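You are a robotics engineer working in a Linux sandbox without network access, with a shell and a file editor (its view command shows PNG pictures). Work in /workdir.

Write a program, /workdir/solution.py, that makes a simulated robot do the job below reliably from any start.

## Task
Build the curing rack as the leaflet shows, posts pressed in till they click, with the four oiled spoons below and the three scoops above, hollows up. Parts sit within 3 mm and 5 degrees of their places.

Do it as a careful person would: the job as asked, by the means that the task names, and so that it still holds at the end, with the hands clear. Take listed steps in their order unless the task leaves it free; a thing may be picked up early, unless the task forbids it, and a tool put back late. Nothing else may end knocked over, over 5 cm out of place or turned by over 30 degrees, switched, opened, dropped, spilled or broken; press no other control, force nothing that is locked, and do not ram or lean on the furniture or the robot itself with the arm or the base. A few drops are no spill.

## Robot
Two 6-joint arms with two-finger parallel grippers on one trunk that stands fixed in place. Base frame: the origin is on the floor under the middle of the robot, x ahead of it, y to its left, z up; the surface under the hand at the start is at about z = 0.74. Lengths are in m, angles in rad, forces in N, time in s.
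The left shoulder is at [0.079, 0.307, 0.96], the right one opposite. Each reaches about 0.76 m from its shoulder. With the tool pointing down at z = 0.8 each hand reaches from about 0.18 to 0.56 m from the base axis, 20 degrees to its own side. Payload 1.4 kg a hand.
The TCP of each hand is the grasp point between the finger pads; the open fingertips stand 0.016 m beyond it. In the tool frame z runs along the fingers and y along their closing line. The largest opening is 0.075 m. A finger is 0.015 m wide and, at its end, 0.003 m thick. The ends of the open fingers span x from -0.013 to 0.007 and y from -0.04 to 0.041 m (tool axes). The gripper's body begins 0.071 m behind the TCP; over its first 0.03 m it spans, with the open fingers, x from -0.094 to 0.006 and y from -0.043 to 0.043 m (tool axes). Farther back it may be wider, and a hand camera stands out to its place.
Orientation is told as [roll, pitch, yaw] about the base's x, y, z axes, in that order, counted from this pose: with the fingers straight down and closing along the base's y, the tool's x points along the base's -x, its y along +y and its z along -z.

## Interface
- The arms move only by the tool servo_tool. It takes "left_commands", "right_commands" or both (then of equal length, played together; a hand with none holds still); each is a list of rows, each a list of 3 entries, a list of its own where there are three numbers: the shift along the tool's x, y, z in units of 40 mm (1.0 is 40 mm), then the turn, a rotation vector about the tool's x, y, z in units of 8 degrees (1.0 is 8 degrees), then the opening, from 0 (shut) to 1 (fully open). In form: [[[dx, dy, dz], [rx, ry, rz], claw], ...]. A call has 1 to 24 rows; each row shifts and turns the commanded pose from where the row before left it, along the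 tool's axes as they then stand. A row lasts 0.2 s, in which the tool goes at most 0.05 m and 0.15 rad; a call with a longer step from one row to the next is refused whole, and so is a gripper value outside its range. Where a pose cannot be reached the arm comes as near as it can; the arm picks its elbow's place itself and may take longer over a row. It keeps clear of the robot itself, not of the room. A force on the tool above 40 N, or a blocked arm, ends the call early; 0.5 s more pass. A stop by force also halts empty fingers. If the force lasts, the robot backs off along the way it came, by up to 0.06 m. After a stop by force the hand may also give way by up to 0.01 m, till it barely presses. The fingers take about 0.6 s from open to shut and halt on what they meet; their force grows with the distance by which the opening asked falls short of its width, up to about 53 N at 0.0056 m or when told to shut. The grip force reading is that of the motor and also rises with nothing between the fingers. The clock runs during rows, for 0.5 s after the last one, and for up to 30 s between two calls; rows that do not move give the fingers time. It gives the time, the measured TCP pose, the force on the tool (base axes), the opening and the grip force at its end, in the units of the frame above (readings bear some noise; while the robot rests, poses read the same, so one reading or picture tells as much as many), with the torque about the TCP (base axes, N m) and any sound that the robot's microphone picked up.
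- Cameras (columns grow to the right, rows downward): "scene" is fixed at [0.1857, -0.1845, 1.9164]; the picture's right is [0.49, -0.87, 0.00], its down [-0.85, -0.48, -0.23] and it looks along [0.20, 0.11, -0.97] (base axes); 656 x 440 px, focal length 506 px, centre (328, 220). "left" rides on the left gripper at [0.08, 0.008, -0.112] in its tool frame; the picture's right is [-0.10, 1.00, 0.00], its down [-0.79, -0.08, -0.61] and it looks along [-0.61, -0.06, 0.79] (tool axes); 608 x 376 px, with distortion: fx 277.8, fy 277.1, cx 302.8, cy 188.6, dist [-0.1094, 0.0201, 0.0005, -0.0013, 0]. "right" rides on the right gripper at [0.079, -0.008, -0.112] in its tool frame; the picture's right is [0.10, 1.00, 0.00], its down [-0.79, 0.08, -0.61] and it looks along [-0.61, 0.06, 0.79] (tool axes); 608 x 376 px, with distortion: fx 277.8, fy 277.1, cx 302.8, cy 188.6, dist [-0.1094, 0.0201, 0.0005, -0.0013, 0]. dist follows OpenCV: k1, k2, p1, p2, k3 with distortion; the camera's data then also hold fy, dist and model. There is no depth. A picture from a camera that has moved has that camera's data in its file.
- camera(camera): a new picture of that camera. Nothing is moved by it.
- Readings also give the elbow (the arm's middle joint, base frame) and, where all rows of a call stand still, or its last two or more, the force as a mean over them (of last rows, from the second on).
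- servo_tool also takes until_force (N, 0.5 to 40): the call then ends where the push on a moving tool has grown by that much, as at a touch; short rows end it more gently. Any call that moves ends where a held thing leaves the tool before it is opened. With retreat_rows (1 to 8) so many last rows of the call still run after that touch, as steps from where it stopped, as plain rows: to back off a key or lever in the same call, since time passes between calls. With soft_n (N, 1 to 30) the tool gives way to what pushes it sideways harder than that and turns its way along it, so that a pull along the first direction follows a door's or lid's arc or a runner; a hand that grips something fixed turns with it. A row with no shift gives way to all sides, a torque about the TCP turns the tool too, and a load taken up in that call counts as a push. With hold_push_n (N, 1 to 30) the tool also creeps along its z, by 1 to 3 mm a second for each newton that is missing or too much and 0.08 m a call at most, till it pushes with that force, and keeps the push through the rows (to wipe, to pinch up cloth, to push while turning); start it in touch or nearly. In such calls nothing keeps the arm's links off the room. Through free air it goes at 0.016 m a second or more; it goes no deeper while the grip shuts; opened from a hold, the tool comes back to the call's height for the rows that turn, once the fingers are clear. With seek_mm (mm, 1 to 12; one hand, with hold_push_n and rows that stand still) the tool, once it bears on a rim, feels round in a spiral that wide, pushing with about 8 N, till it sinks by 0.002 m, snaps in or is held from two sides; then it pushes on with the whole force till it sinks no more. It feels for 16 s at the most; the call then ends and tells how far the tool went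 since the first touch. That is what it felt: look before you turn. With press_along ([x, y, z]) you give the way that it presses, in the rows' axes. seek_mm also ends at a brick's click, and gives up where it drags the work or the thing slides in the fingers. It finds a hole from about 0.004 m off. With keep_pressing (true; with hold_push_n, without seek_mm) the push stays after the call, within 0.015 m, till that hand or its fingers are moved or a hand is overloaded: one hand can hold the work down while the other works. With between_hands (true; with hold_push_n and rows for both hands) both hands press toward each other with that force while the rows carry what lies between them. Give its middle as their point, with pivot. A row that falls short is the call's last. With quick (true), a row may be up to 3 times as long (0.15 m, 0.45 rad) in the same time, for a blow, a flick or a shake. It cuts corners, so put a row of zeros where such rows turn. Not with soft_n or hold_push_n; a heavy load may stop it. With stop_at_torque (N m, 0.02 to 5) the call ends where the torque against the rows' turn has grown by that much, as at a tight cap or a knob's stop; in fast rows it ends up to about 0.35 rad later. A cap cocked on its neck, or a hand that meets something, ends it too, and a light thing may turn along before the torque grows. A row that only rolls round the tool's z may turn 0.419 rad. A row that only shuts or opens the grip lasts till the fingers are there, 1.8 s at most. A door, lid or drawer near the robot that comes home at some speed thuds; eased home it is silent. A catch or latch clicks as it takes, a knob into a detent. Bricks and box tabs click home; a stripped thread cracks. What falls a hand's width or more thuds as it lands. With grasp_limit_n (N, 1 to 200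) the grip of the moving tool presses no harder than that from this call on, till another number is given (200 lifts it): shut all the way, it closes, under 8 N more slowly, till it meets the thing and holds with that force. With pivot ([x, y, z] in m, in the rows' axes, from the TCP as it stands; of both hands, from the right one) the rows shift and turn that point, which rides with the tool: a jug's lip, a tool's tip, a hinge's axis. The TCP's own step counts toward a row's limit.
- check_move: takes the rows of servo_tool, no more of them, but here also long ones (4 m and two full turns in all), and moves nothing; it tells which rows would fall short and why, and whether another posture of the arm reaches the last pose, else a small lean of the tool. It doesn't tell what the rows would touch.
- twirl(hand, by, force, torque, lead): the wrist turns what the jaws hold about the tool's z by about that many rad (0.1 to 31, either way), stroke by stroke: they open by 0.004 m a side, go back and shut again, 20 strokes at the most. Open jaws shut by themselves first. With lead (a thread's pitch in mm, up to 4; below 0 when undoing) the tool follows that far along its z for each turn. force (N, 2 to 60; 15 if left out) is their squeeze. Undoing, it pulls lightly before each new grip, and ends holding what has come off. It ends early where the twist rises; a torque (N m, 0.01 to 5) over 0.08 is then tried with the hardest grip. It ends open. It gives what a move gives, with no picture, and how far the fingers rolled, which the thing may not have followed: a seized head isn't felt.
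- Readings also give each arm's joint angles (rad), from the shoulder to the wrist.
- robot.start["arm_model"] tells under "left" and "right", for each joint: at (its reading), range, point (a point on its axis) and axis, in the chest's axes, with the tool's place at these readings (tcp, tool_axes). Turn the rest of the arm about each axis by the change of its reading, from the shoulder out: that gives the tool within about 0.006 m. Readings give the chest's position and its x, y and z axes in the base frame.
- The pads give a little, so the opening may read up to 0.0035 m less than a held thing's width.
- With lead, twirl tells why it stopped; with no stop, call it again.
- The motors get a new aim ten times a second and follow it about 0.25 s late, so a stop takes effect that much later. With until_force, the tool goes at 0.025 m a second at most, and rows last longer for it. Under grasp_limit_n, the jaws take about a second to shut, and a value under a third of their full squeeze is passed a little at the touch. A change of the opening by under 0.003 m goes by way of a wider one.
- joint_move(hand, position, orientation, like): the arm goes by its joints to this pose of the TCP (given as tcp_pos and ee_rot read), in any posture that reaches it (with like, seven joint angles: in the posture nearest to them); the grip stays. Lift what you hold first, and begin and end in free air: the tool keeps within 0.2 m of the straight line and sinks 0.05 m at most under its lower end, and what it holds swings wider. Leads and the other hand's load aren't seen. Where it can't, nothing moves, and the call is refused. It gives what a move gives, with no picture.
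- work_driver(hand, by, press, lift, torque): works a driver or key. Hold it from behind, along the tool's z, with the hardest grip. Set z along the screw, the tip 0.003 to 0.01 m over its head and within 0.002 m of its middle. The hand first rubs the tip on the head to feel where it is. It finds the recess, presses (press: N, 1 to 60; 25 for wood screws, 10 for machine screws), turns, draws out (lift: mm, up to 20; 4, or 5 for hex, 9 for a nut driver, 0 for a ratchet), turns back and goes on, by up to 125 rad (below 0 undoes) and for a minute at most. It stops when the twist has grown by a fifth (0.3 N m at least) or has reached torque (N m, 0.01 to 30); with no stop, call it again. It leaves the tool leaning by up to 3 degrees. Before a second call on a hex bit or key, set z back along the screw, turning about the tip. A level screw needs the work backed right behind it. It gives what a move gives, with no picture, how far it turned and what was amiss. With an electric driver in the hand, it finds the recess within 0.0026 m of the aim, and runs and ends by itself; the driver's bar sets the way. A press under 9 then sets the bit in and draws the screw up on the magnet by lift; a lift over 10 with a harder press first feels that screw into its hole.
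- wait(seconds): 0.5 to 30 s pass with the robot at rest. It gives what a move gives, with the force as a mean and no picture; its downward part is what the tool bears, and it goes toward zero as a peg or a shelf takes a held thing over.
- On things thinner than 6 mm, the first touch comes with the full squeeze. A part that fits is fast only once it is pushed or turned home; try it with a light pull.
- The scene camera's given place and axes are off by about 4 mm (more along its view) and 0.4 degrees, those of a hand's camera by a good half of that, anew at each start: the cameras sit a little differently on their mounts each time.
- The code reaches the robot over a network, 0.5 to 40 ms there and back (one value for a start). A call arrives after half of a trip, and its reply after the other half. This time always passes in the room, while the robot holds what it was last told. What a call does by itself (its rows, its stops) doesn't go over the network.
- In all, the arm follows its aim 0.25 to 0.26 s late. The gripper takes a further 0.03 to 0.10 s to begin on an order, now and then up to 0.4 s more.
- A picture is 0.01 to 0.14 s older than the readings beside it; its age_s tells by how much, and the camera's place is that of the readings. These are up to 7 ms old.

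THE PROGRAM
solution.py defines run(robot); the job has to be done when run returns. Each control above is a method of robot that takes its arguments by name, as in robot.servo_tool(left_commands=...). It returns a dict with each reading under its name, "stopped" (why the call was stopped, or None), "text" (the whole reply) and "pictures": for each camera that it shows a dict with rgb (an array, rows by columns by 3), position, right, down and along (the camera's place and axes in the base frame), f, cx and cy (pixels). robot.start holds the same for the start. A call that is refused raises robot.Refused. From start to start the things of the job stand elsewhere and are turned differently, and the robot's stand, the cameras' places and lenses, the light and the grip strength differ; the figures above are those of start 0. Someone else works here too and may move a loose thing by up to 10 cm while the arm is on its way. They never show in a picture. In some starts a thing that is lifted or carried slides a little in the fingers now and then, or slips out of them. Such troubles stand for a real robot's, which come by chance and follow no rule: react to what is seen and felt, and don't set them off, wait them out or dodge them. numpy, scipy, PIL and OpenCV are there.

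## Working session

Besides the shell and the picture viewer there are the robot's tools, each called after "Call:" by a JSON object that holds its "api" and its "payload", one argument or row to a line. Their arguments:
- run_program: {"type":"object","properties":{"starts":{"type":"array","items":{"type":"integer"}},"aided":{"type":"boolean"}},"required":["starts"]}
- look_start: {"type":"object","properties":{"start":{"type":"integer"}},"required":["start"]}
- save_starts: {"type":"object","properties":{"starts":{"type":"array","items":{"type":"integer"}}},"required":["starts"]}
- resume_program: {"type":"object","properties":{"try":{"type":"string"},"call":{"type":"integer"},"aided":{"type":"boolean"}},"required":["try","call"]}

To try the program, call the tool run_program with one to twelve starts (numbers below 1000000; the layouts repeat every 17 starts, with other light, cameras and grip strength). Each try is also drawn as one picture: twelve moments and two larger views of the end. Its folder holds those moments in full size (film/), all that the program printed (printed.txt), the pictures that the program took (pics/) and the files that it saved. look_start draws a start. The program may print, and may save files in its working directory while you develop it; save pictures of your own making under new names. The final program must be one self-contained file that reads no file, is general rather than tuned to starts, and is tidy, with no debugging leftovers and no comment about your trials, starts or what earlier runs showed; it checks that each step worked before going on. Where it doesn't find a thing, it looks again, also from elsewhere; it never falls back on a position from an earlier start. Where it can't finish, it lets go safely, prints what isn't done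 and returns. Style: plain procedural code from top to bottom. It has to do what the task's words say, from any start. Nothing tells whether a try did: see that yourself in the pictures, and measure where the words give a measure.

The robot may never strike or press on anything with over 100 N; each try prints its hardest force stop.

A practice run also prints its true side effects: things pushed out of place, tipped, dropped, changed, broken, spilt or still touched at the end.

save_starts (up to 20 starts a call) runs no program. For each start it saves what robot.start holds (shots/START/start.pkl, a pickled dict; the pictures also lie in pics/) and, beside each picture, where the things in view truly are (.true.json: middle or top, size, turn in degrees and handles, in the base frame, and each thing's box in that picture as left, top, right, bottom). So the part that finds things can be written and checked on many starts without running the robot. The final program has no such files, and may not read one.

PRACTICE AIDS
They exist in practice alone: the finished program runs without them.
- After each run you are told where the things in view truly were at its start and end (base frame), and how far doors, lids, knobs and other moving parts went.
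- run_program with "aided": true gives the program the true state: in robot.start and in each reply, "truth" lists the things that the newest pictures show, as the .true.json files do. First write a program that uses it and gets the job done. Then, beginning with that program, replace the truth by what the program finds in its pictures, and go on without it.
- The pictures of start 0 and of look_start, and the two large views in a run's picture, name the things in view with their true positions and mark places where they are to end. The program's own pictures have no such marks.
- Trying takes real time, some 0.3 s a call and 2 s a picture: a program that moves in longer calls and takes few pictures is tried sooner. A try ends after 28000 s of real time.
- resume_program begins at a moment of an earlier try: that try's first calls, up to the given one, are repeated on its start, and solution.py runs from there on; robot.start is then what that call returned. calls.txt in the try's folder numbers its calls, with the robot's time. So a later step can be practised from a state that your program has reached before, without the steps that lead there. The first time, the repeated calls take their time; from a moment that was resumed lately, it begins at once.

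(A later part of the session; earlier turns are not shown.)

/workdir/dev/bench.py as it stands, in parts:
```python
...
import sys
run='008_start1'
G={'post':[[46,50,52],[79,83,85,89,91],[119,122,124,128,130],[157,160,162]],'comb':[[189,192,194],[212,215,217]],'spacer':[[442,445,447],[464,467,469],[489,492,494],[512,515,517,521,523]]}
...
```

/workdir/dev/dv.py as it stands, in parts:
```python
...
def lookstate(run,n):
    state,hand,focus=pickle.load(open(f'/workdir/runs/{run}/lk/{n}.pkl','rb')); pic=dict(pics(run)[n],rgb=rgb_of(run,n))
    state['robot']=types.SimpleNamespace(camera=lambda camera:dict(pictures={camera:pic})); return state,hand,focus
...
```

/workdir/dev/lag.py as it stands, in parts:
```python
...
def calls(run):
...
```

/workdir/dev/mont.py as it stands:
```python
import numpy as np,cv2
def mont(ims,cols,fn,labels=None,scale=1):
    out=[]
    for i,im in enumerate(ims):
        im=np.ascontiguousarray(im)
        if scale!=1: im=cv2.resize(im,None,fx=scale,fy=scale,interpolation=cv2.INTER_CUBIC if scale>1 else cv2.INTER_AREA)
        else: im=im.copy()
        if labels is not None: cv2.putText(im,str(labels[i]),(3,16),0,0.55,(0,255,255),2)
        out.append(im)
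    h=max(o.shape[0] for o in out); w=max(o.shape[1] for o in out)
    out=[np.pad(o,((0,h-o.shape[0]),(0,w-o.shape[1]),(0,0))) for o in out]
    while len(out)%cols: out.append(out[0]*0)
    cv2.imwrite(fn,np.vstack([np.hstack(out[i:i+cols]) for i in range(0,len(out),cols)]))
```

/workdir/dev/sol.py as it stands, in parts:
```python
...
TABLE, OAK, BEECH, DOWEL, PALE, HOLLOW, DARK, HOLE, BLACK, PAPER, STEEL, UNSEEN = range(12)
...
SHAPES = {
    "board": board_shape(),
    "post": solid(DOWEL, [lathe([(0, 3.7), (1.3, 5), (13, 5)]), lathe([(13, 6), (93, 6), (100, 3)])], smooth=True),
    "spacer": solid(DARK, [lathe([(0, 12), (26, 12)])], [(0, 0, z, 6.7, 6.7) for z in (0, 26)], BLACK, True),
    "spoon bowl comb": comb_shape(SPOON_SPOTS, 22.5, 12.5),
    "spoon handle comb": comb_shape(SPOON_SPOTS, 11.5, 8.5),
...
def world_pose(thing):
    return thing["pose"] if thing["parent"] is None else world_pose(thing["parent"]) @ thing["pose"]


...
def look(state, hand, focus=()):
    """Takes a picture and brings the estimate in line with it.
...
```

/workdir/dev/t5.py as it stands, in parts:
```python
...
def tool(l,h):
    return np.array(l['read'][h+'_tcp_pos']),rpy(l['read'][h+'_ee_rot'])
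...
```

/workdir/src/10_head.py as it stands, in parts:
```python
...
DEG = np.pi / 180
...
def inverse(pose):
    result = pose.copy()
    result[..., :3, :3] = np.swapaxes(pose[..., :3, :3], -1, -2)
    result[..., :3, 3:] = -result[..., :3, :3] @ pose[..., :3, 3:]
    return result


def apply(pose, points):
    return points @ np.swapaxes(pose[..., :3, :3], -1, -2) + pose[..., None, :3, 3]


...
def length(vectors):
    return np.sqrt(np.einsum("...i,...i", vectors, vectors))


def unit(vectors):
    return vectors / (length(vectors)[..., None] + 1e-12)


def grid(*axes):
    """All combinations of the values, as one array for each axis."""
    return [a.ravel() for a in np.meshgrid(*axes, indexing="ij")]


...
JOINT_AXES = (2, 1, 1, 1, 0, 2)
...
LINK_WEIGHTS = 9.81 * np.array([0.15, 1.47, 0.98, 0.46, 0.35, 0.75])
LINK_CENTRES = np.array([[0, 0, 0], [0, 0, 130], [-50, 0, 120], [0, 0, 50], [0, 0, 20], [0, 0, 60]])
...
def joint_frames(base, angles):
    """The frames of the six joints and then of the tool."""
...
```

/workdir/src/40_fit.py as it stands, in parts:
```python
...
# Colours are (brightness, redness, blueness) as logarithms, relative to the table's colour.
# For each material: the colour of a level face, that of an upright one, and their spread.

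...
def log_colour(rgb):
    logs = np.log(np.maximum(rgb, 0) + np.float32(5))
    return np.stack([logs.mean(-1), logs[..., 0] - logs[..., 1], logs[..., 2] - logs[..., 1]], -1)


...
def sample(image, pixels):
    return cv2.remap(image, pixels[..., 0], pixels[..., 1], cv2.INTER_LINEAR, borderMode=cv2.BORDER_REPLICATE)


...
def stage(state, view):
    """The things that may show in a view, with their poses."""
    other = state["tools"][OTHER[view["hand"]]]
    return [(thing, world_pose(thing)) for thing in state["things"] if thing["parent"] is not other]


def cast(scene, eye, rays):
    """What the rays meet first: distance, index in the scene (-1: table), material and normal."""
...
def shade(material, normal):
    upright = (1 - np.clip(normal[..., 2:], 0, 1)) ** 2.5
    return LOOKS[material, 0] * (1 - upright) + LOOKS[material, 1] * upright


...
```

View /workdir/v/a.png

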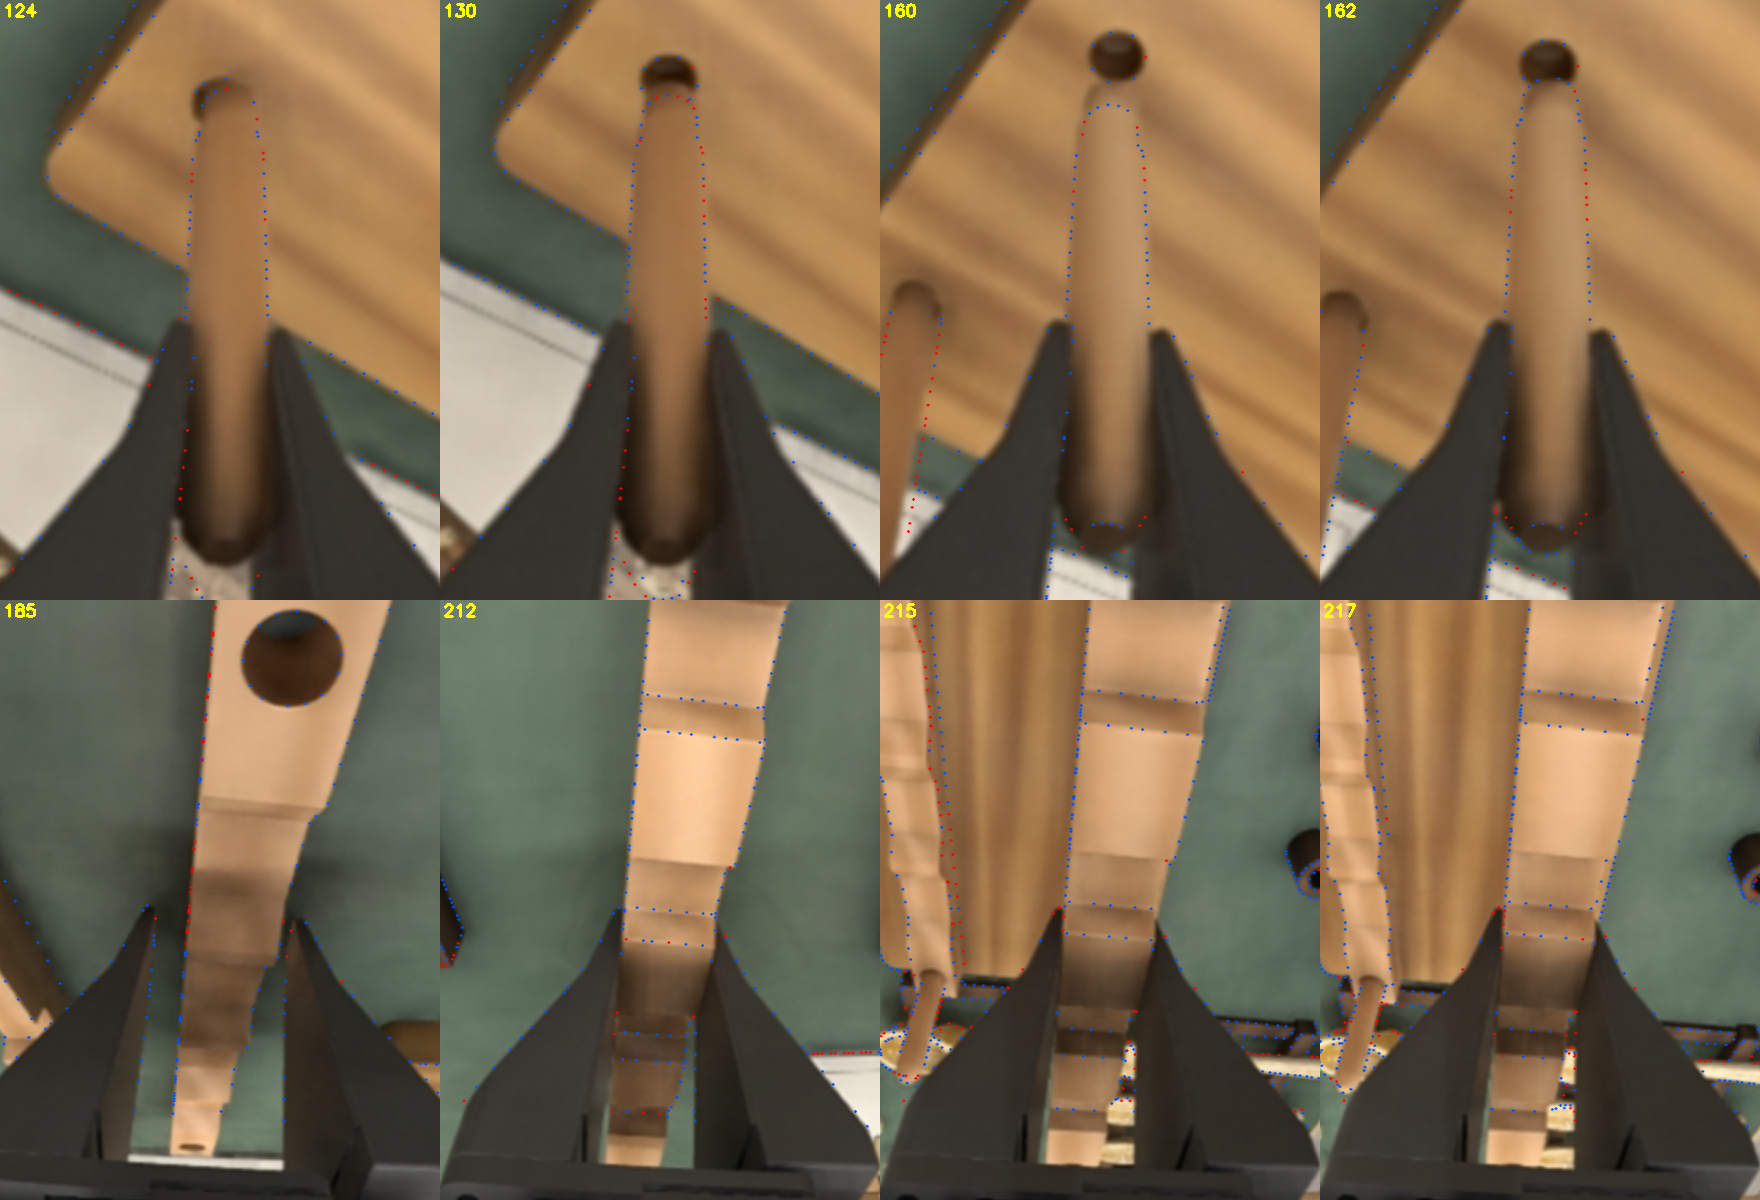

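```bash
cd /workdir/dev; sed -n 162,198p ../runs/008_start1/trace.txt | cut -c1-200; cat > t.py <<'E'
from dv import *
from bench import G
run='008_start1'; R=[]
for n in sum(sum(G.values(),[]),[])+[42,74,114,153,185,207,232,242,438,460,484,507]:
    state,hand,focus=lookstate(run,n); th=focus[0]; tool=state['tools'][hand]; v=look(state,hand,focus); cam=world_pose(tool['camera'])
    px=np.stack(grid(np.arange(220,390,3.),np.arange(60,290,3.)),-1); lens=np.array([[v['f'],0,v['cx']],[0,v['fy'],v['cy']],[0,0,1]])
    rays=cv2.undistortPoints(px[:,None],lens,np.array(v['dist'],float))[:,0]; rays=unit(np.c_[rays,np.ones(len(rays))])@cam[:3,:3].T
    sc=stage(state,v); d,o,m,nr=cast(sc,cam[:3,3],rays); i=[t is th for t,_ in sc].index(True); k=(o==i)&(m==SHAPES[th['kind']]['material'])
    p=apply(inverse(tool['pose']),cam[:3,3]+rays[k]*d[k,None]); e=log_colour(sample(v['rgb'],px[None,k].astype('f4'))[0])-shade(m[k],nr[k])-v['table']
    R.append(np.c_[p,e,nr[k,2],m[k],np.full(k.sum(),tool['held'] is not None)])
R=np.vstack(R)
for mat in (DOWEL,BEECH,DARK,PALE):
  for held in (1,0):
    for up in (0,1):
        r=R[(R[:,7]==mat)&(R[:,8]==held)&((R[:,6]>.6)==up)]; out=''
        for a,b in ((-30,-18),(-18,-10),(-10,0),(0,10),(10,25),(25,90)):
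          for xs in (0,1):
            q=r[(r[:,2]>a)&(r[:,2]<=b)&((r[:,0]>18)==xs)&(r[:,0]>-60)]
            if len(q)>15: out+=f" z{a}{'x+' if xs else ''}:{np.median(q[:,3]):.2f}"
        if len(r)>50: print(mat,'held' if held else 'free','up' if up else 'side',np.median(r[:,4:6],0),out)
E
python3 t.py
```

```text
[191 308s]   travel right [490.1 -23.7 137.9] True err [-0.1 -0.4 -0.2]
[192 308s]   look right tool [-1.4  0.8  0.3 -0.  -0.1 -0.1] spoon bowl comb [-0.  -0.1 -0.2 -0.2 -0.   0. ] board [ 0.1  0.2 -0.   0.  -0.   0.1]
[193 310s]     slide [490.4 -23.8 132.1] err [-1.9 -0.5 -1.6] [-0.4  0.2  0.1] F [ 8.4  5.7 -0.1]
[194 310s]   look right tool [ 0.2  0.3  0.7 -0.   0.1 -0. ] spoon bowl comb [-0.  -0.  -0.  -0.1  0.  -0. ] board [ 0.1  0.1  0.  -0.  -0.   0. ]
[195 311s]     slide [490.5 -23.9 127.2] err [-0.2 -0.1  1.6] [-0.2  0.1  0. ] F [-9.5 -4.1 -1.5]
[196 313s]     slide [490.5 -23.9 114.2] err [-0.3 -0.3  0.3] [-0.1 -0.1 -0. ] F [3.7 3.3 0.8]
[197 318s]     slide [490.5 -23.9  36.2] err [-0.5  1.8 -1.2] [ 0.1 -0.3 -0.2] F [5.5 2.7 3. ]
[198 320s]     claw 30.3 -> 30.3
[199 320s]     slide [490.4 -22.5  38.2] err [ 0.2  1.6 -2.9] [ 0.1 -0.2 -0.2] F [-2.4 -0.8 -1.6]
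[200 322s]     slide [490.4 -22.5  76.3] err [ 1.   1.7 -1.9] [ 0.4 -0.4 -0.3] F [ 4.7  3.3 -2.5]
[201 322s]   look right tool [ 0.5 -1.  -0.3  0.2  0.1 -0. ] spoon bowl comb [0. 0. 0. 0. 0. 0.]
[201 322s]  put True
[201 322s] PLAN spoon handle comb [  0. -39.  18.] right at [ 459.6 -328.    18.3] tilt 10 pinch [0. 0. 9.] w 22.0 cost 0.3 direct 
[203 330s]   travel right [ 459.6 -328.    52.2] True err [ 0.7  0.2 -0.6]
[204 330s]   look right tool [ 0.2  1.3 -0.3 -0.3  0.  -0.1] spoon handle comb [ 0.1 -0.   0.   0.   0.  -0. ]
[205 331s]     slide [ 459.5 -328.    47.2] err [ 0.   0.1 -0.8] [-0.  -0.  -0.1] F [ 0.1 -0.4  2.3]
[206 333s]     slide [ 459.5 -328.    18.3] err [-1.  -0.5 -1.6] [-0.  -0.  -0.1] F [0.6 0.1 2. ]
[207 333s]   look right tool [-0.1  0.3 -0.2 -0.  -0.   0.1] spoon handle comb [ 0. -0.  0.  0.  0. -0.]
[208 334s]     slide [ 459.5 -327.9   18.3] err [-1.   0.6 -1.5] [-0.1 -0.   0. ] F [-5.1  1.4  1.8]
[209 335s]     claw 0 -> 21.7
[210 336s]     slide [ 458.7 -327.8   19.9] err [-0.1 -0.1 -2.4] [ 0.  -0.1  0. ] F [ 8.  -0.6 -2.1]
[211 338s]     slide [ 458.7 -327.8   51.1] err [ 1.   0.5 -2.4] [ 0.1 -0.2 -0.1] F [ 7.1 -1.1 -3.6]
[212 338s]   look right tool [ 0.5 -1.2  0.7  0.1  0.1  0.1] spoon handle comb [-0.4  0.1 -0.1  0.2  0.4  0. ]
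[212 338s]  pick True
[214 345s]   travel right [413.3  18.4 137.2] True err [ 1.1  0.5 -1. ]
[215 345s]   look right tool [-0.9  0.8 -0.  -0.1 -0.1 -0.1] spoon handle comb [ 0.1 -0.  -1.1  0.1  0.1  0. ] board [-0.1 -0.1 -0.  -0.  -0.   0.1]
[216 347s]     slide [413.3  18.5 132.2] err [ 1.6  2.2 -0.4] [ 0.1 -0.1 -0.1] F [-9.7 -7.4 -3.5]
[217 347s]   look right tool [-0.3  0.3 -0.3 -0.1 -0.1  0. ] spoon handle comb [ 0.   0.  -0.4  0.1  0.1 -0. ] board [ 0.  0.  0. -0. -0.  0.]
[218 348s]     slide [413.3  18.5 127.7] err [-0.4  0.1 -0.6] [-0.3  0.   0.1] F [2.2 3.5 1.7]
[219 350s]     slide [413.3  18.5 114.7] err [1.  2.2 2. ] [ 0.1 -0.7 -0.2] F [3.7 3.3 5.1]
[220 352s]    STOPPED stopped in row 4 (right hand): the force on the tool changed by as much as was asked; the commanded pose now lies on the row's line, as far along as the tool got
[220 352s]     slide [413.3  18.5  36.7] err [ 1.   2.5 75.7] [ 0.3 -0.8 -0.3] F [-9.2 -8.3 -2.3]
[221 353s]     claw 30.7 -> 30.6
[222 354s]     slide [416.1  21.9 115.9] err [ 1.1 -1.7 -0.7] [0.1 0.8 0.1] F [-9.2 -8.8 -0.9]
[223 356s]     slide [416.1  21.9 154. ] err [ 1.7 -1.2 -1.8] [0.1 0.8 0. ] F [-6.5 -6.8 -3.7]
[224 356s]   look right tool [ 0.5 -0.8 -0.   0.  -0.   0.1] spoon handle comb [ 0.7  2.2 -1.2 -0.4 -1.8 -0.3]
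[224 356s]  put True
3 held side [ 0.02 -0.01]  z-30:-0.88 z-18:-1.30 z-10:-0.77 z0:-0.05 z10:0.10 z10x+:0.04 z25:0.13 z25x+:0.01
3 held up [-0.02  0.01]  z-30:-1.27 z-18:-0.58
3 free side [-0.    0.01]  z-18:-0.53 z-10:-0.20 z0:-0.09 z10:-0.05 z10x+:-0.19 z25:0.01 z25x+:-0.25
2 held side [ 0.04 -0.03]  z-18x+:0.14 z-10:0.02 z0:-0.69
2 held up [ 0.03 -0.02]  z-30x+:0.04 z-18x+:0.02 z-10:-0.55 z-10x+:-0.16 z0:-0.74 z0x+:-0.18 z10:-0.61
2 free side [ 0.03 -0.01]  z-18x+:0.14 z-10:0.09 z0:-0.50
2 free up [ 0.02 -0.03]  z-30x+:0.04 z-18x+:0.03 z-10:-0.52 z-10x+:-0.22 z0:-0.73 z10:-0.75
6 held side [ 0.09 -0.04]  z-10:0.20 z0:0.24 z10:0.28
6 held up [ 0.05 -0.04]  z-10:-0.84
6 free side [ 0.05 -0.03]  z-10:-0.06 z0:-0.14 z10:-0.30
6 free up [ 0.07 -0.05]  z-10:-0.59
4 free side [0.   0.01]  z0:-0.53 z10:-0.29
4 free up [ 0.03 -0.01]  z-10x+:0.04 z0:-0.57 z0x+:0.00 z10:-0.43
```

```bash
cd /workdir/dev; cat lag.py | head -40; cat hook_x.py | tail -42
```

```text
from dv import *
def calls(run):
    for i,(n,kw,r) in enumerate(readlog(run)):
        if n=='start':
            st=new_state(types.SimpleNamespace(start=r)); C={h:read_pose(r,h) for h in SIDE}; Q={h:joint_angles(st['tools'][h]['base'],C[h])[0] for h in SIDE}; continue
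        if n!='servo_tool': continue
        for h in SIDE:
            rows=kw.get(h+'_commands')
            if not rows: continue
            base=st['tools'][h]['base']; path=[C[h]]
            for d,w,c in rows: path.append(path[-1]@motion(np.r_[np.array(d)*40,np.array(w)*8*DEG]))
            C[h]=path[-1]; q=joint_angles(base,read_pose(r,h))[0]; qc=joint_angles(base,np.array(path))[0]
            yield dict(i=i,h=h,qc=qc,q=q,q0=Q[h],r=r,kw=kw,base=base); Q[h]=q
            if r['stopped']: C[h]=read_pose(r,h)
if __name__=='__main__':
    a,b=map(int,sys.argv[2:4])
    for c in calls(sys.argv[1]):
        if a<=c['i']<=b:
            r=c['r'];h=c['h']; P=read_pose(r,h); J=[np.r_[np.cross(f[:3,ax],P[:3,3]-f[:3,3])/1000,f[:3,ax]] for f,ax in zip(joint_frames(c['base'],c['q']),JOINT_AXES)]
            tau=np.array(J)@np.r_[r[h+'_wrist_force'],r[h+'_ft_torque']]
            print(c['i'],len(c['qc'])-1,'dcmd',(c['qc'][-1]-c['qc'][0])/DEG,'dq',(c['q']-c['q0'])/DEG,'lag',(c['qc'][-1]-c['q'])/DEG,'tau',tau)
        _say('PLAN', goals[0]['kind'], goals[0]['pose'][:3, 3], r['hand'], 'at', P[:3, 3], f"tilt {np.arccos(-P[2, 2]) / DEG:.0f} pinch {r['pinch']} w {r['width']:.1f} cost {r['cost']:.1f}", 'direct' * r['direct'], 'skewed' * r['skewed'])
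    return r
@_wrap('press')
def _(f, state, hand):
    d = globals()['drive']; T = state['tools'][hand]; p0 = world_pose(T['held'])
    def dd(*a, **k):
        r = d(*a, **k); _say('    press', _tw(inverse(p0) @ world_pose(T['held'])), 'F', np.array(r[hand + '_wrist_force'])); return r
    globals()['drive'] = dd
    try: return f(state, hand)
    finally: globals()['drive'] = d
for _n in ('pick', 'put'):
    @_wrap(_n)
    def _(f, *a, _n=_n):
        r = f(*a); _say(' ' + _n, r); return r
_run = run
def run(robot):
    cv2.setNumThreads(1); _os.makedirs('lk', exist_ok=True); _N['f'] = open('trace.txt', 'w')
    try: _run(_Rec(robot))
    except Exception: _say(_tb.format_exc()); print(_tb.format_exc()[-600:])
    print('cpu', round(_tm.process_time()), 'calls', _N['calls'], 'looks', _N['looks'])
def _run(robot):
    state = new_state(robot); h='right'; T=state['tools'][h]
    drive(state,'left',[reach_for(state['tools']['left'],PARK['left'])[0]],45)
    for pose in (aim(480,97,200,45,40), aim(380,-200,170,0,5), aim(520,-120,170,20,15)):
        drive(state,h,[reach_for(T,pose)[0]],30)
        def go(ps,still=1):
            rows=[]
            for p in ps:
                s=twist_of(inverse(T['command'])@p); T['command']=p; rows.append([list(s[:3]/40),list(s[3:]/(8*DEG)),1.0])
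            call(state,h,rows+[STILL+[1.0]]*still)
        for i in range(4): go([],1)
        robot.wait(seconds=1); robot.wait(seconds=2)
        rad=unit(np.r_[pose[:2,3]-[60,-300],0]); lat=np.cross([0,0,1],rad)
        for d,n in (([0,0,-2],10),([0,0,2],10),(-1.5*rad,8),(1.5*rad,8),(lat,8),(-lat,8)):
            for i in range(n): go([shift(*d)@T['command']])
            robot.wait(seconds=1)
        for rep in range(3):
            for sg in (-1,1):
                go([shift(z=sg*3*k)@T['command'] for k in range(1,8)]); robot.wait(seconds=1)
        for rep in range(3):
            for sg in (-1,1):
                go([shift(z=sg*21)@T['command']]); robot.wait(seconds=1)
```

```bash
cd /workdir/dev; cat > t.py <<'E'
from lag import *
def loads(angles):
    frames = joint_frames(np.eye(4), angles)
    centres = np.array([apply(f, c[None])[0] for f, c in zip(frames, LINK_CENTRES)]); t=np.zeros(6)
    for i, axis in enumerate(JOINT_AXES):
        x, y, _ = LINK_WEIGHTS[i:] @ (centres[i:] - frames[i][:3, 3]); t[i] = frames[i][:3, axis] @ [-y, x, 0]
    return t/1000
R=[]
for run in ('008_start1','009_start3','008_start3'):
    for c in calls(run):
        r=c['r'];h=c['h']
        if r['stopped'] or abs(r[h+'_wrist_force'][2])>4.8: continue
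        qc=c['qc']; n=len(qc)-2; tau=loads(c['q'])
        if n<1 or length(qc[-1]-qc[0])<1e-5: continue
        for j in range(6):
            k=max(0,len(qc)-8); d=qc[-1,j]-qc[k,j]; push=qc[-1,j]-c['q0'][j]
            R.append((j,n,d/DEG,push/DEG,(qc[-1,j]-c['q'][j])/DEG,tau[j],(c['q'][j]-c['q0'][j])/DEG,run[2]=='9',np.sign(qc[-2,j]-qc[-3,j])))
R=np.array(R)
for j in range(6):
    r=R[R[:,0]==j]
    for name,m in (('smooth',(r[:,1]>=3)&(abs(r[:,2])>.8)&(np.sign(r[:,2])==r[:,8])),('short',(r[:,1]<3)&(abs(r[:,3])>.8))):
        q=r[m]
        if len(q)<6: continue
        s=np.sign(q[:,2]); t=abs(q[:,5]); A=np.c_[s,s*(t-t.mean()),1+0*s]; x=np.linalg.lstsq(A,q[:,4],rcond=None)[0]
        print(j,name,len(q),'lag %.2f per Nm %.3f (mean tau %.2f) bias %.2f'%(x[0],x[1],t.mean(),x[2]),'res %.2f'%np.std(q[:,4]-A@x))
    q=r[(r[:,1]<8)]
    print('   push->moved',' '.join(f"{a}-{b}:{np.mean(q[m,6]*np.sign(q[m,3])):.2f}±{np.std(q[m,6]*np.sign(q[m,3])):.2f}({m.sum()})" for a,b in ((0,.1),(.1,.2),(.2,.3),(.3,.45),(.45,.6),(.6,.8),(.8,1.1)) for m in [(abs(q[:,3])>a)&(abs(q[:,3])<=b)] if m.sum()>2))
E
python3 t.py
```

```text
0 smooth 67 lag 0.13 per Nm 0.000 (mean tau 0.00) bias -0.02 res 0.23
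0 short 19 lag 0.34 per Nm 0.000 (mean tau 0.00) bias -0.00 res 0.33
   push->moved 0-0.1:0.01±0.11(182) 0.1-0.2:0.06±0.11(113) 0.2-0.3:0.11±0.14(42) 0.3-0.45:0.09±0.20(43) 0.45-0.6:0.14±0.21(42) 0.6-0.8:0.21±0.18(26) 0.8-1.1:0.41±0.18(11)
1 smooth 158 lag 0.25 per Nm 0.018 (mean tau 8.26) bias -0.12 res 0.48
1 short 87 lag 0.48 per Nm 0.007 (mean tau 8.65) bias -0.26 res 0.54
   push->moved 0-0.1:0.00±0.12(51) 0.1-0.2:0.04±0.16(37) 0.2-0.3:0.07±0.18(57) 0.3-0.45:0.07±0.22(56) 0.45-0.6:0.23±0.20(48) 0.6-0.8:0.37±0.44(56) 0.8-1.1:0.53±0.31(49)
2 smooth 173 lag 0.08 per Nm 0.047 (mean tau 4.92) bias 0.24 res 0.72
2 short 133 lag 0.37 per Nm 0.025 (mean tau 5.22) bias 0.21 res 0.72
   push->moved 0-0.1:0.01±0.29(36) 0.1-0.2:0.02±0.26(23) 0.2-0.3:0.12±0.30(36) 0.3-0.45:0.20±0.27(42) 0.45-0.6:0.26±0.44(50) 0.6-0.8:0.48±0.42(48) 0.8-1.1:0.57±0.52(41)
3 smooth 171 lag 0.45 per Nm 0.351 (mean tau 0.36) bias -0.39 res 0.78
3 short 211 lag 0.59 per Nm 0.041 (mean tau 0.46) bias -0.24 res 0.71
   push->moved 0-0.1:0.05±0.24(29) 0.1-0.2:0.01±0.24(19) 0.2-0.3:-0.06±0.28(11) 0.3-0.45:0.03±0.15(33) 0.45-0.6:0.09±0.19(30) 0.6-0.8:0.29±0.23(32) 0.8-1.1:0.41±0.29(70)
4 smooth 66 lag 0.45 per Nm 2.554 (mean tau 0.06) bias -0.16 res 0.47
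4 short 69 lag 0.21 per Nm -1.207 (mean tau 0.04) bias -0.76 res 0.69
   push->moved 0-0.1:-0.01±0.08(45) 0.1-0.2:-0.01±0.07(85) 0.2-0.3:0.03±0.07(97) 0.3-0.45:0.05±0.12(78) 0.45-0.6:0.11±0.17(36) 0.6-0.8:0.12±0.17(38) 0.8-1.1:0.26±0.25(45)
5 smooth 72 lag 0.64 per Nm 0.000 (mean tau 0.00) bias 0.14 res 0.34
5 short 94 lag 0.24 per Nm 0.000 (mean tau 0.00) bias 0.92 res 0.56
   push->moved 0-0.1:0.03±0.11(30) 0.1-0.2:0.03±0.14(28) 0.2-0.3:-0.01±0.11(24) 0.3-0.45:0.01±0.10(107) 0.45-0.6:0.03±0.10(104) 0.6-0.8:0.09±0.16(48) 0.8-1.1:0.12±0.18(48)
```

```bash
cd /workdir/dev; sed -n 100,116p ../runs/008_start1/trace.txt | cut -c1-150;  sed -n 128,150p ../runs/008_start1/trace.txt | cut -c1-150; sed -n 1,50p ../runs/008_start3/trace.txt | cut -c1-170
```

```text
[133 231s]    STOPPED stopped in row 2 (right hand): the force on the tool changed by as much as was asked; the commanded pose now lies on the row's l
[133 231s]     slide [ 485.9 -106.    88.7] err [-1.9 -0.2  6.9] [-0.   0.2 -0.1] F [-1.2 -0.6  2.7]
[134 232s]     press [-0.5  0.4 -0.9 -0.   0.1  0.1] F [-1.3 -1.6  7.1]
[135 233s]     press [-1.  -0.1 -1.8 -0.1  0.3  0.1] F [ 1.5  0.4 12. ]
[136 234s]     press [-1.6 -0.4 -2.3 -0.1  0.3  0. ] F [ 3.8  2.  17.5]
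[137 235s]     press [-2.1 -0.5 -3.4 -0.1  0.6  0. ] F [-1.6 -0.5 20.2]
[138 236s]     press [-4.   0.  -5.1 -0.1  1.1  0.1] F [-0.4 -0.7 22.4]
[139 237s]     press [-5.2 -0.1 -6.2 -0.1  1.3  0.1] F [ 2.   0.2 26. ]
[140 238s]     press [-7.3 -0.6 -9.7 -0.1  1.5  0. ] F [ 2.8  1.4 28.3]
[141 238s]     press [ -8.1  -0.1 -11.   -0.1   1.8   0.1] F [ 2.9  0.8 31.7]
[142 239s]     press [ -8.7  -1.1 -11.8  -0.1   1.8   0. ] F [-4.5 -2.3 35.1]
[143 242s]     press [ 0.1  0.5  0.4  0.  -0.2  0.1] F [4.7 1.4 1.8]
[144 244s]     claw 19.1 -> 19.7
[145 244s]     slide [ 483.9 -106.    99. ] err [-0.4  0.1 -1.7] [-0. -0. -0.] F [-0.3 -0.2 -3.8]
[146 246s]     slide [ 483.9 -106.   137. ] err [-0.4  1.  -2.7] [-0.  -0.  -0.1] F [ 0.2 -0.3 -3.4]
[147 246s]   look right tool [ 0.2 -1.1 -0.   0.  -0.   0.2] post [ 0.3  0.   3.6 -0.4  1.8  0.8]
[147 246s]  put True
[159 266s]   travel right [ 410.7 -101.7  116. ] True err [-1.2 -0.3  0.5]
[160 266s]   look right tool [-0.6 -0.9 -0.6  0.2 -0.1  0.3] post [-0.9  0.7  0.6  0.8  0.3  0.1] board [ 0.  -0.   0.1 -0.   0.  -0. ]
[161 268s]     slide [ 410.9 -101.2  109.5] err [-0.9  0.7  1.4] [-0.2  0.  -0.3] F [ 0.7 -0.2  3.4]
[162 268s]   look right tool [ 0.2  0.3 -0.3 -0.1  0.  -0. ] post [-0.  0.  0.  0.  0.  0.] board [ 0. -0.  0. -0. -0. -0.]
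[163 270s]     slide [ 410.9 -101.2  104.6] err [ 0.2  0.9 -0.7] [-0.1  0.1 -0.2] F [ 0.1 -0.2  1.7]
[164 272s]     slide [ 410.9 -101.2   91.6] err [-0.4 -0.2 -0. ] [ 0.1 -0.  -0.1] F [-0.1 -0.7  7. ]
[165 272s]     slide [ 410.9 -101.2   88.6] err [-0.6 -0.1  1.5] [ 0.1  0.1 -0.1] F [-0.8 -0.9 10.2]
[166 273s]     press [-0.4  0.2 -1.  -0.   0.   0.1] F [ 1.7  2.  12.9]
[167 274s]    TEXT heard: snap
[167 274s]     press [-0.6  0.5 -4.  -0.1  0.   0.1] F [ 0.2 -0.9 11.8]
[168 275s]     press [-0.8  0.8 -5.3  0.1  0.2  0.1] F [-0.3 -1.3 12.5]
[169 276s]     press [-1.2 -0.6 -6.2  0.1  0.3 -0.1] F [-3.2 -1.5 16.6]
[170 277s]     press [-1.7  0.6 -6.5  0.   0.3  0. ] F [ 2.3  0.7 22.3]
[171 278s]     press [-3.5  0.9 -7.8  0.1  0.7  0.1] F [-0.5 -1.  23.6]
[172 279s]     press [-4.6  0.3 -8.9  0.1  1.2 -0.1] F [ 1.5 -0.2 27.5]
[173 280s]     press [ -6.4   0.1 -12.2   0.1   1.3  -0.1] F [-0.9 -0.8 26.9]
[174 281s]     press [ -6.8   0.5 -13.    0.1   1.4   0. ] F [ 1.7  0.3 30.8]
[175 283s]     press [ 0.8 -0.3 -3.3 -0.1 -0.1  0. ] F [ 2.8  2.2 -3.1]
[176 285s]     claw 19.7 -> 19.6
[177 286s]     slide [ 410.7 -101.    89. ] err [ 0.8 -0.7 -2.9] [0.  0.  0.3] F [-2.6 -1.4 -1.5]
[178 288s]     slide [ 410.7 -101.   133.9] err [ 0.   0.  -3.8] [ 0.1  0.3 -0.1] F [ 0.6  0.2 -3.4]
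[179 288s]   look right tool [ 0.2  0.4  0.6 -0.   0.1  0. ] post [-0.3  0.3  0.3 -0.4  0.6  0.1]
[179 288s]  put True
[36 63s] PLAN post [-122.   39.    4.] right at [ 495.5 -456.4   85.6] tilt 30 pinch [ 0.  0. 76.] w 12.0 cost 4.2 direct 
[38 97s]   travel right [ 495.5 -456.4  134.4] True err [ 1.1 -0.4  0.2]
[39 97s]   look right tool [ 0.2  1.4  0.8 -0.1  0.   0.2] post [ 0.  -0.   0.2 -0.  -0.   0. ]
[40 98s]     slide [ 495.5 -456.4  129.6] err [-0.4  1.2 -1.1] [-0.1 -0.2 -0. ] F [-6.2  1.7 -0.3]
[41 101s]     slide [ 495.5 -456.4   85.7] err [ 1.8 -1.9  1.5] [ 0.  -0.2  0. ] F [-1.8  1.2  3. ]
[42 101s]   look right tool [-0.   0.4 -0.8 -0.  -0.1  0. ] post [ 0.1 -0.1 -0.1 -0.1 -0.1 -0. ]
[43 102s]     slide [ 495.7 -456.7   85.7] err [-0.1  0.   0. ] [ 0.2 -0.3 -0.1] F [-0.8  0.8  3.1]
[44 104s]     claw 0 -> 10.7
[45 104s]     slide [ 496.  -456.6   88.8] err [-0.1 -0.2 -2.1] [ 0.  -0.2  0. ] F [ 6.4 -1.3 -1. ]
[46 106s]     slide [ 496.  -456.6  120. ] err [ 0.3  0.3 -2.4] [ 0.1 -0.3 -0.1] F [ 1.2  0.2 -4.7]
[47 106s]   look right tool [ 0.5 -0.5  0.5  0.1  0.1  0.2] post [ 4.4  0.2  1.7  0.1 -2.5  0.1]
[47 106s]  pick True
[50 114s]   travel right [478.2  97.1 113.8] True err [0.4 0.1 0.6]
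[51 114s]   look right tool [-0.9  1.4 -0.5 -0.  -0.2 -0.2] post [-1.   0.1 -0.1  0.   0.7  0. ] board [ 0.2  0.1 -0.  -0.  -0.  -0. ]
[52 116s]     slide [478.2  96.8 107.9] err [-3.7 -3.1 -7. ] [0.1 1.2 0.1] F [10.5 11.  -1.3]
[53 116s]   look right tool [ 2.1  0.5  1.1  0.   0.4 -0.1] post [-0.3 -0.1 -0.1 -0.1  0.1  0. ] board [ 0.1  0.  -0.   0.  -0.   0. ]
[54 118s]     slide [478.4  96.8 102.9] err [ 0.1 -1.1 -0.5] [0.1 0.2 0.1] F [-0.7 -0.6 -2.6]
[55 120s]     slide [478.4  96.8  89.9] err [-0.1  1.2  3.6] [-0.1 -0.2  0. ] F [-7.5 -6.   1.5]
[56 122s]     slide [478.4  96.8 111.9] err [1.6 2.7 3. ] [-0.2 -0.7  0. ] F [ 7.2  6.2 -0.3]
[57 122s]   look right tool [-1.  -1.3 -0.2  0.2 -0.2  0.3] post [-0.2  0.   0.  -0.   0.2 -0. ] board [ 0.1  0.1  0.  -0.  -0.  -0. ]
[58 124s]     slide [478.4  96.6 107.8] err [-2.1 -1.  -2.1] [0.2 0.8 0.2] F [ 9.7 10.   0.4]
[59 124s]   look right tool [ 0.8 -0.7  0.5  0.1  0.1  0. ] post [-0.4 -0.  -0.  -0.1  0.4 -0. ] board [-0. -0.  0. -0.  0. -0.]
[60 126s]     slide [478.3  96.5 102.9] err [-0.2 -0.6 -0.5] [ 0.1 -0.   0.2] F [11.3 10.8 -0.6]
[61 128s]     slide [478.3  96.5  89.9] err [ 0.5 -0.2  3.9] [-0.  -0.4  0.2] F [1.1 1.3 3.2]
[62 130s]     slide [478.3  96.5 111.9] err [2.4 2.3 2.4] [-0.1 -0.9  0.1] F [ 2.5  2.5 -3.1]
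[63 130s]   look right tool [-0.2 -0.2  0.   0.  -0.1  0. ] post [ 0.   0.  -0.1 -0.   0.1  0. ] board [ 0.1  0.   0.  -0.  -0.  -0. ]
[64 132s]     slide [478.3  96.3 108. ] err [-0.9 -2.   0.4] [0.  0.3 0.1] F [ 7.7  7.  -0.2]
[65 132s]   look right tool [-0.3  0.4 -0.2 -0.  -0.1 -0. ] post [-0.1  0.  -0.   0.   0.  -0. ] board [ 0.1  0.1 -0.  -0.  -0.  -0. ]
[66 134s]     slide [478.4  96.2 103. ] err [-1.3 -0.7  1.8] [ 0.1  0.2 -0. ] F [1.2 1.6 2.7]
[67 135s]     slide [478.4  96.2  90. ] err [-0.5 -0.5  5. ] [ 0.   0.3 -0.1] F [-9.4 -8.9  7.8]
[68 138s]     slide [478.4  96.2 112. ] err [-0.3  0.1 -4.9] [-0.  -0.1 -0.2] F [ 0.3 -0.5 -6.7]
[69 138s]   look right tool [ 1.1 -0.5  0.7  0.1  0.2  0. ] post [-0. -0. -0. -0. -0.  0.] board [-8.9  6.8  0.2  0.2  0.2 -0.7]
[70 140s]     slide [487.3 103.4 108.7] err [-6.  -6.6  2.7] [ 0.2  1.9 -0.7] F [-12.4 -11.2  -4.2]
[71 140s]   look right tool [-0.4  0.6 -1.1 -0.1 -0.  -0.1] post [-0. -0. -0. -0. -0.  0.] board [-4.5  2.6  0.4  0.3  0.2 -1.1]
[72 143s]     slide [492.1 106.3 104.9] err [6.  5.7 6.6] [-0.  -1.7  0.5] F [-9.  -9.2 -1.4]
[73 145s]     slide [492.1 106.3  91.9] err [1.6 1.2 4. ] [ 0.  -0.8  0.4] F [-9.8 -9.3  4. ]
[74 147s]     slide [492.1 106.3 113.9] err [ 1.3  1.3 -0.6] [ 0.1 -0.3  0.4] F [-10.8  -9.8   0. ]
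[74 147s]  put False
[76 149s]   travel left [260. 340. 280.] True err [ 0.1  0.2 -0.8]
[79 156s]   travel right [ 260. -340.  280.] True err [-2.  -0.4 -0.9]
```

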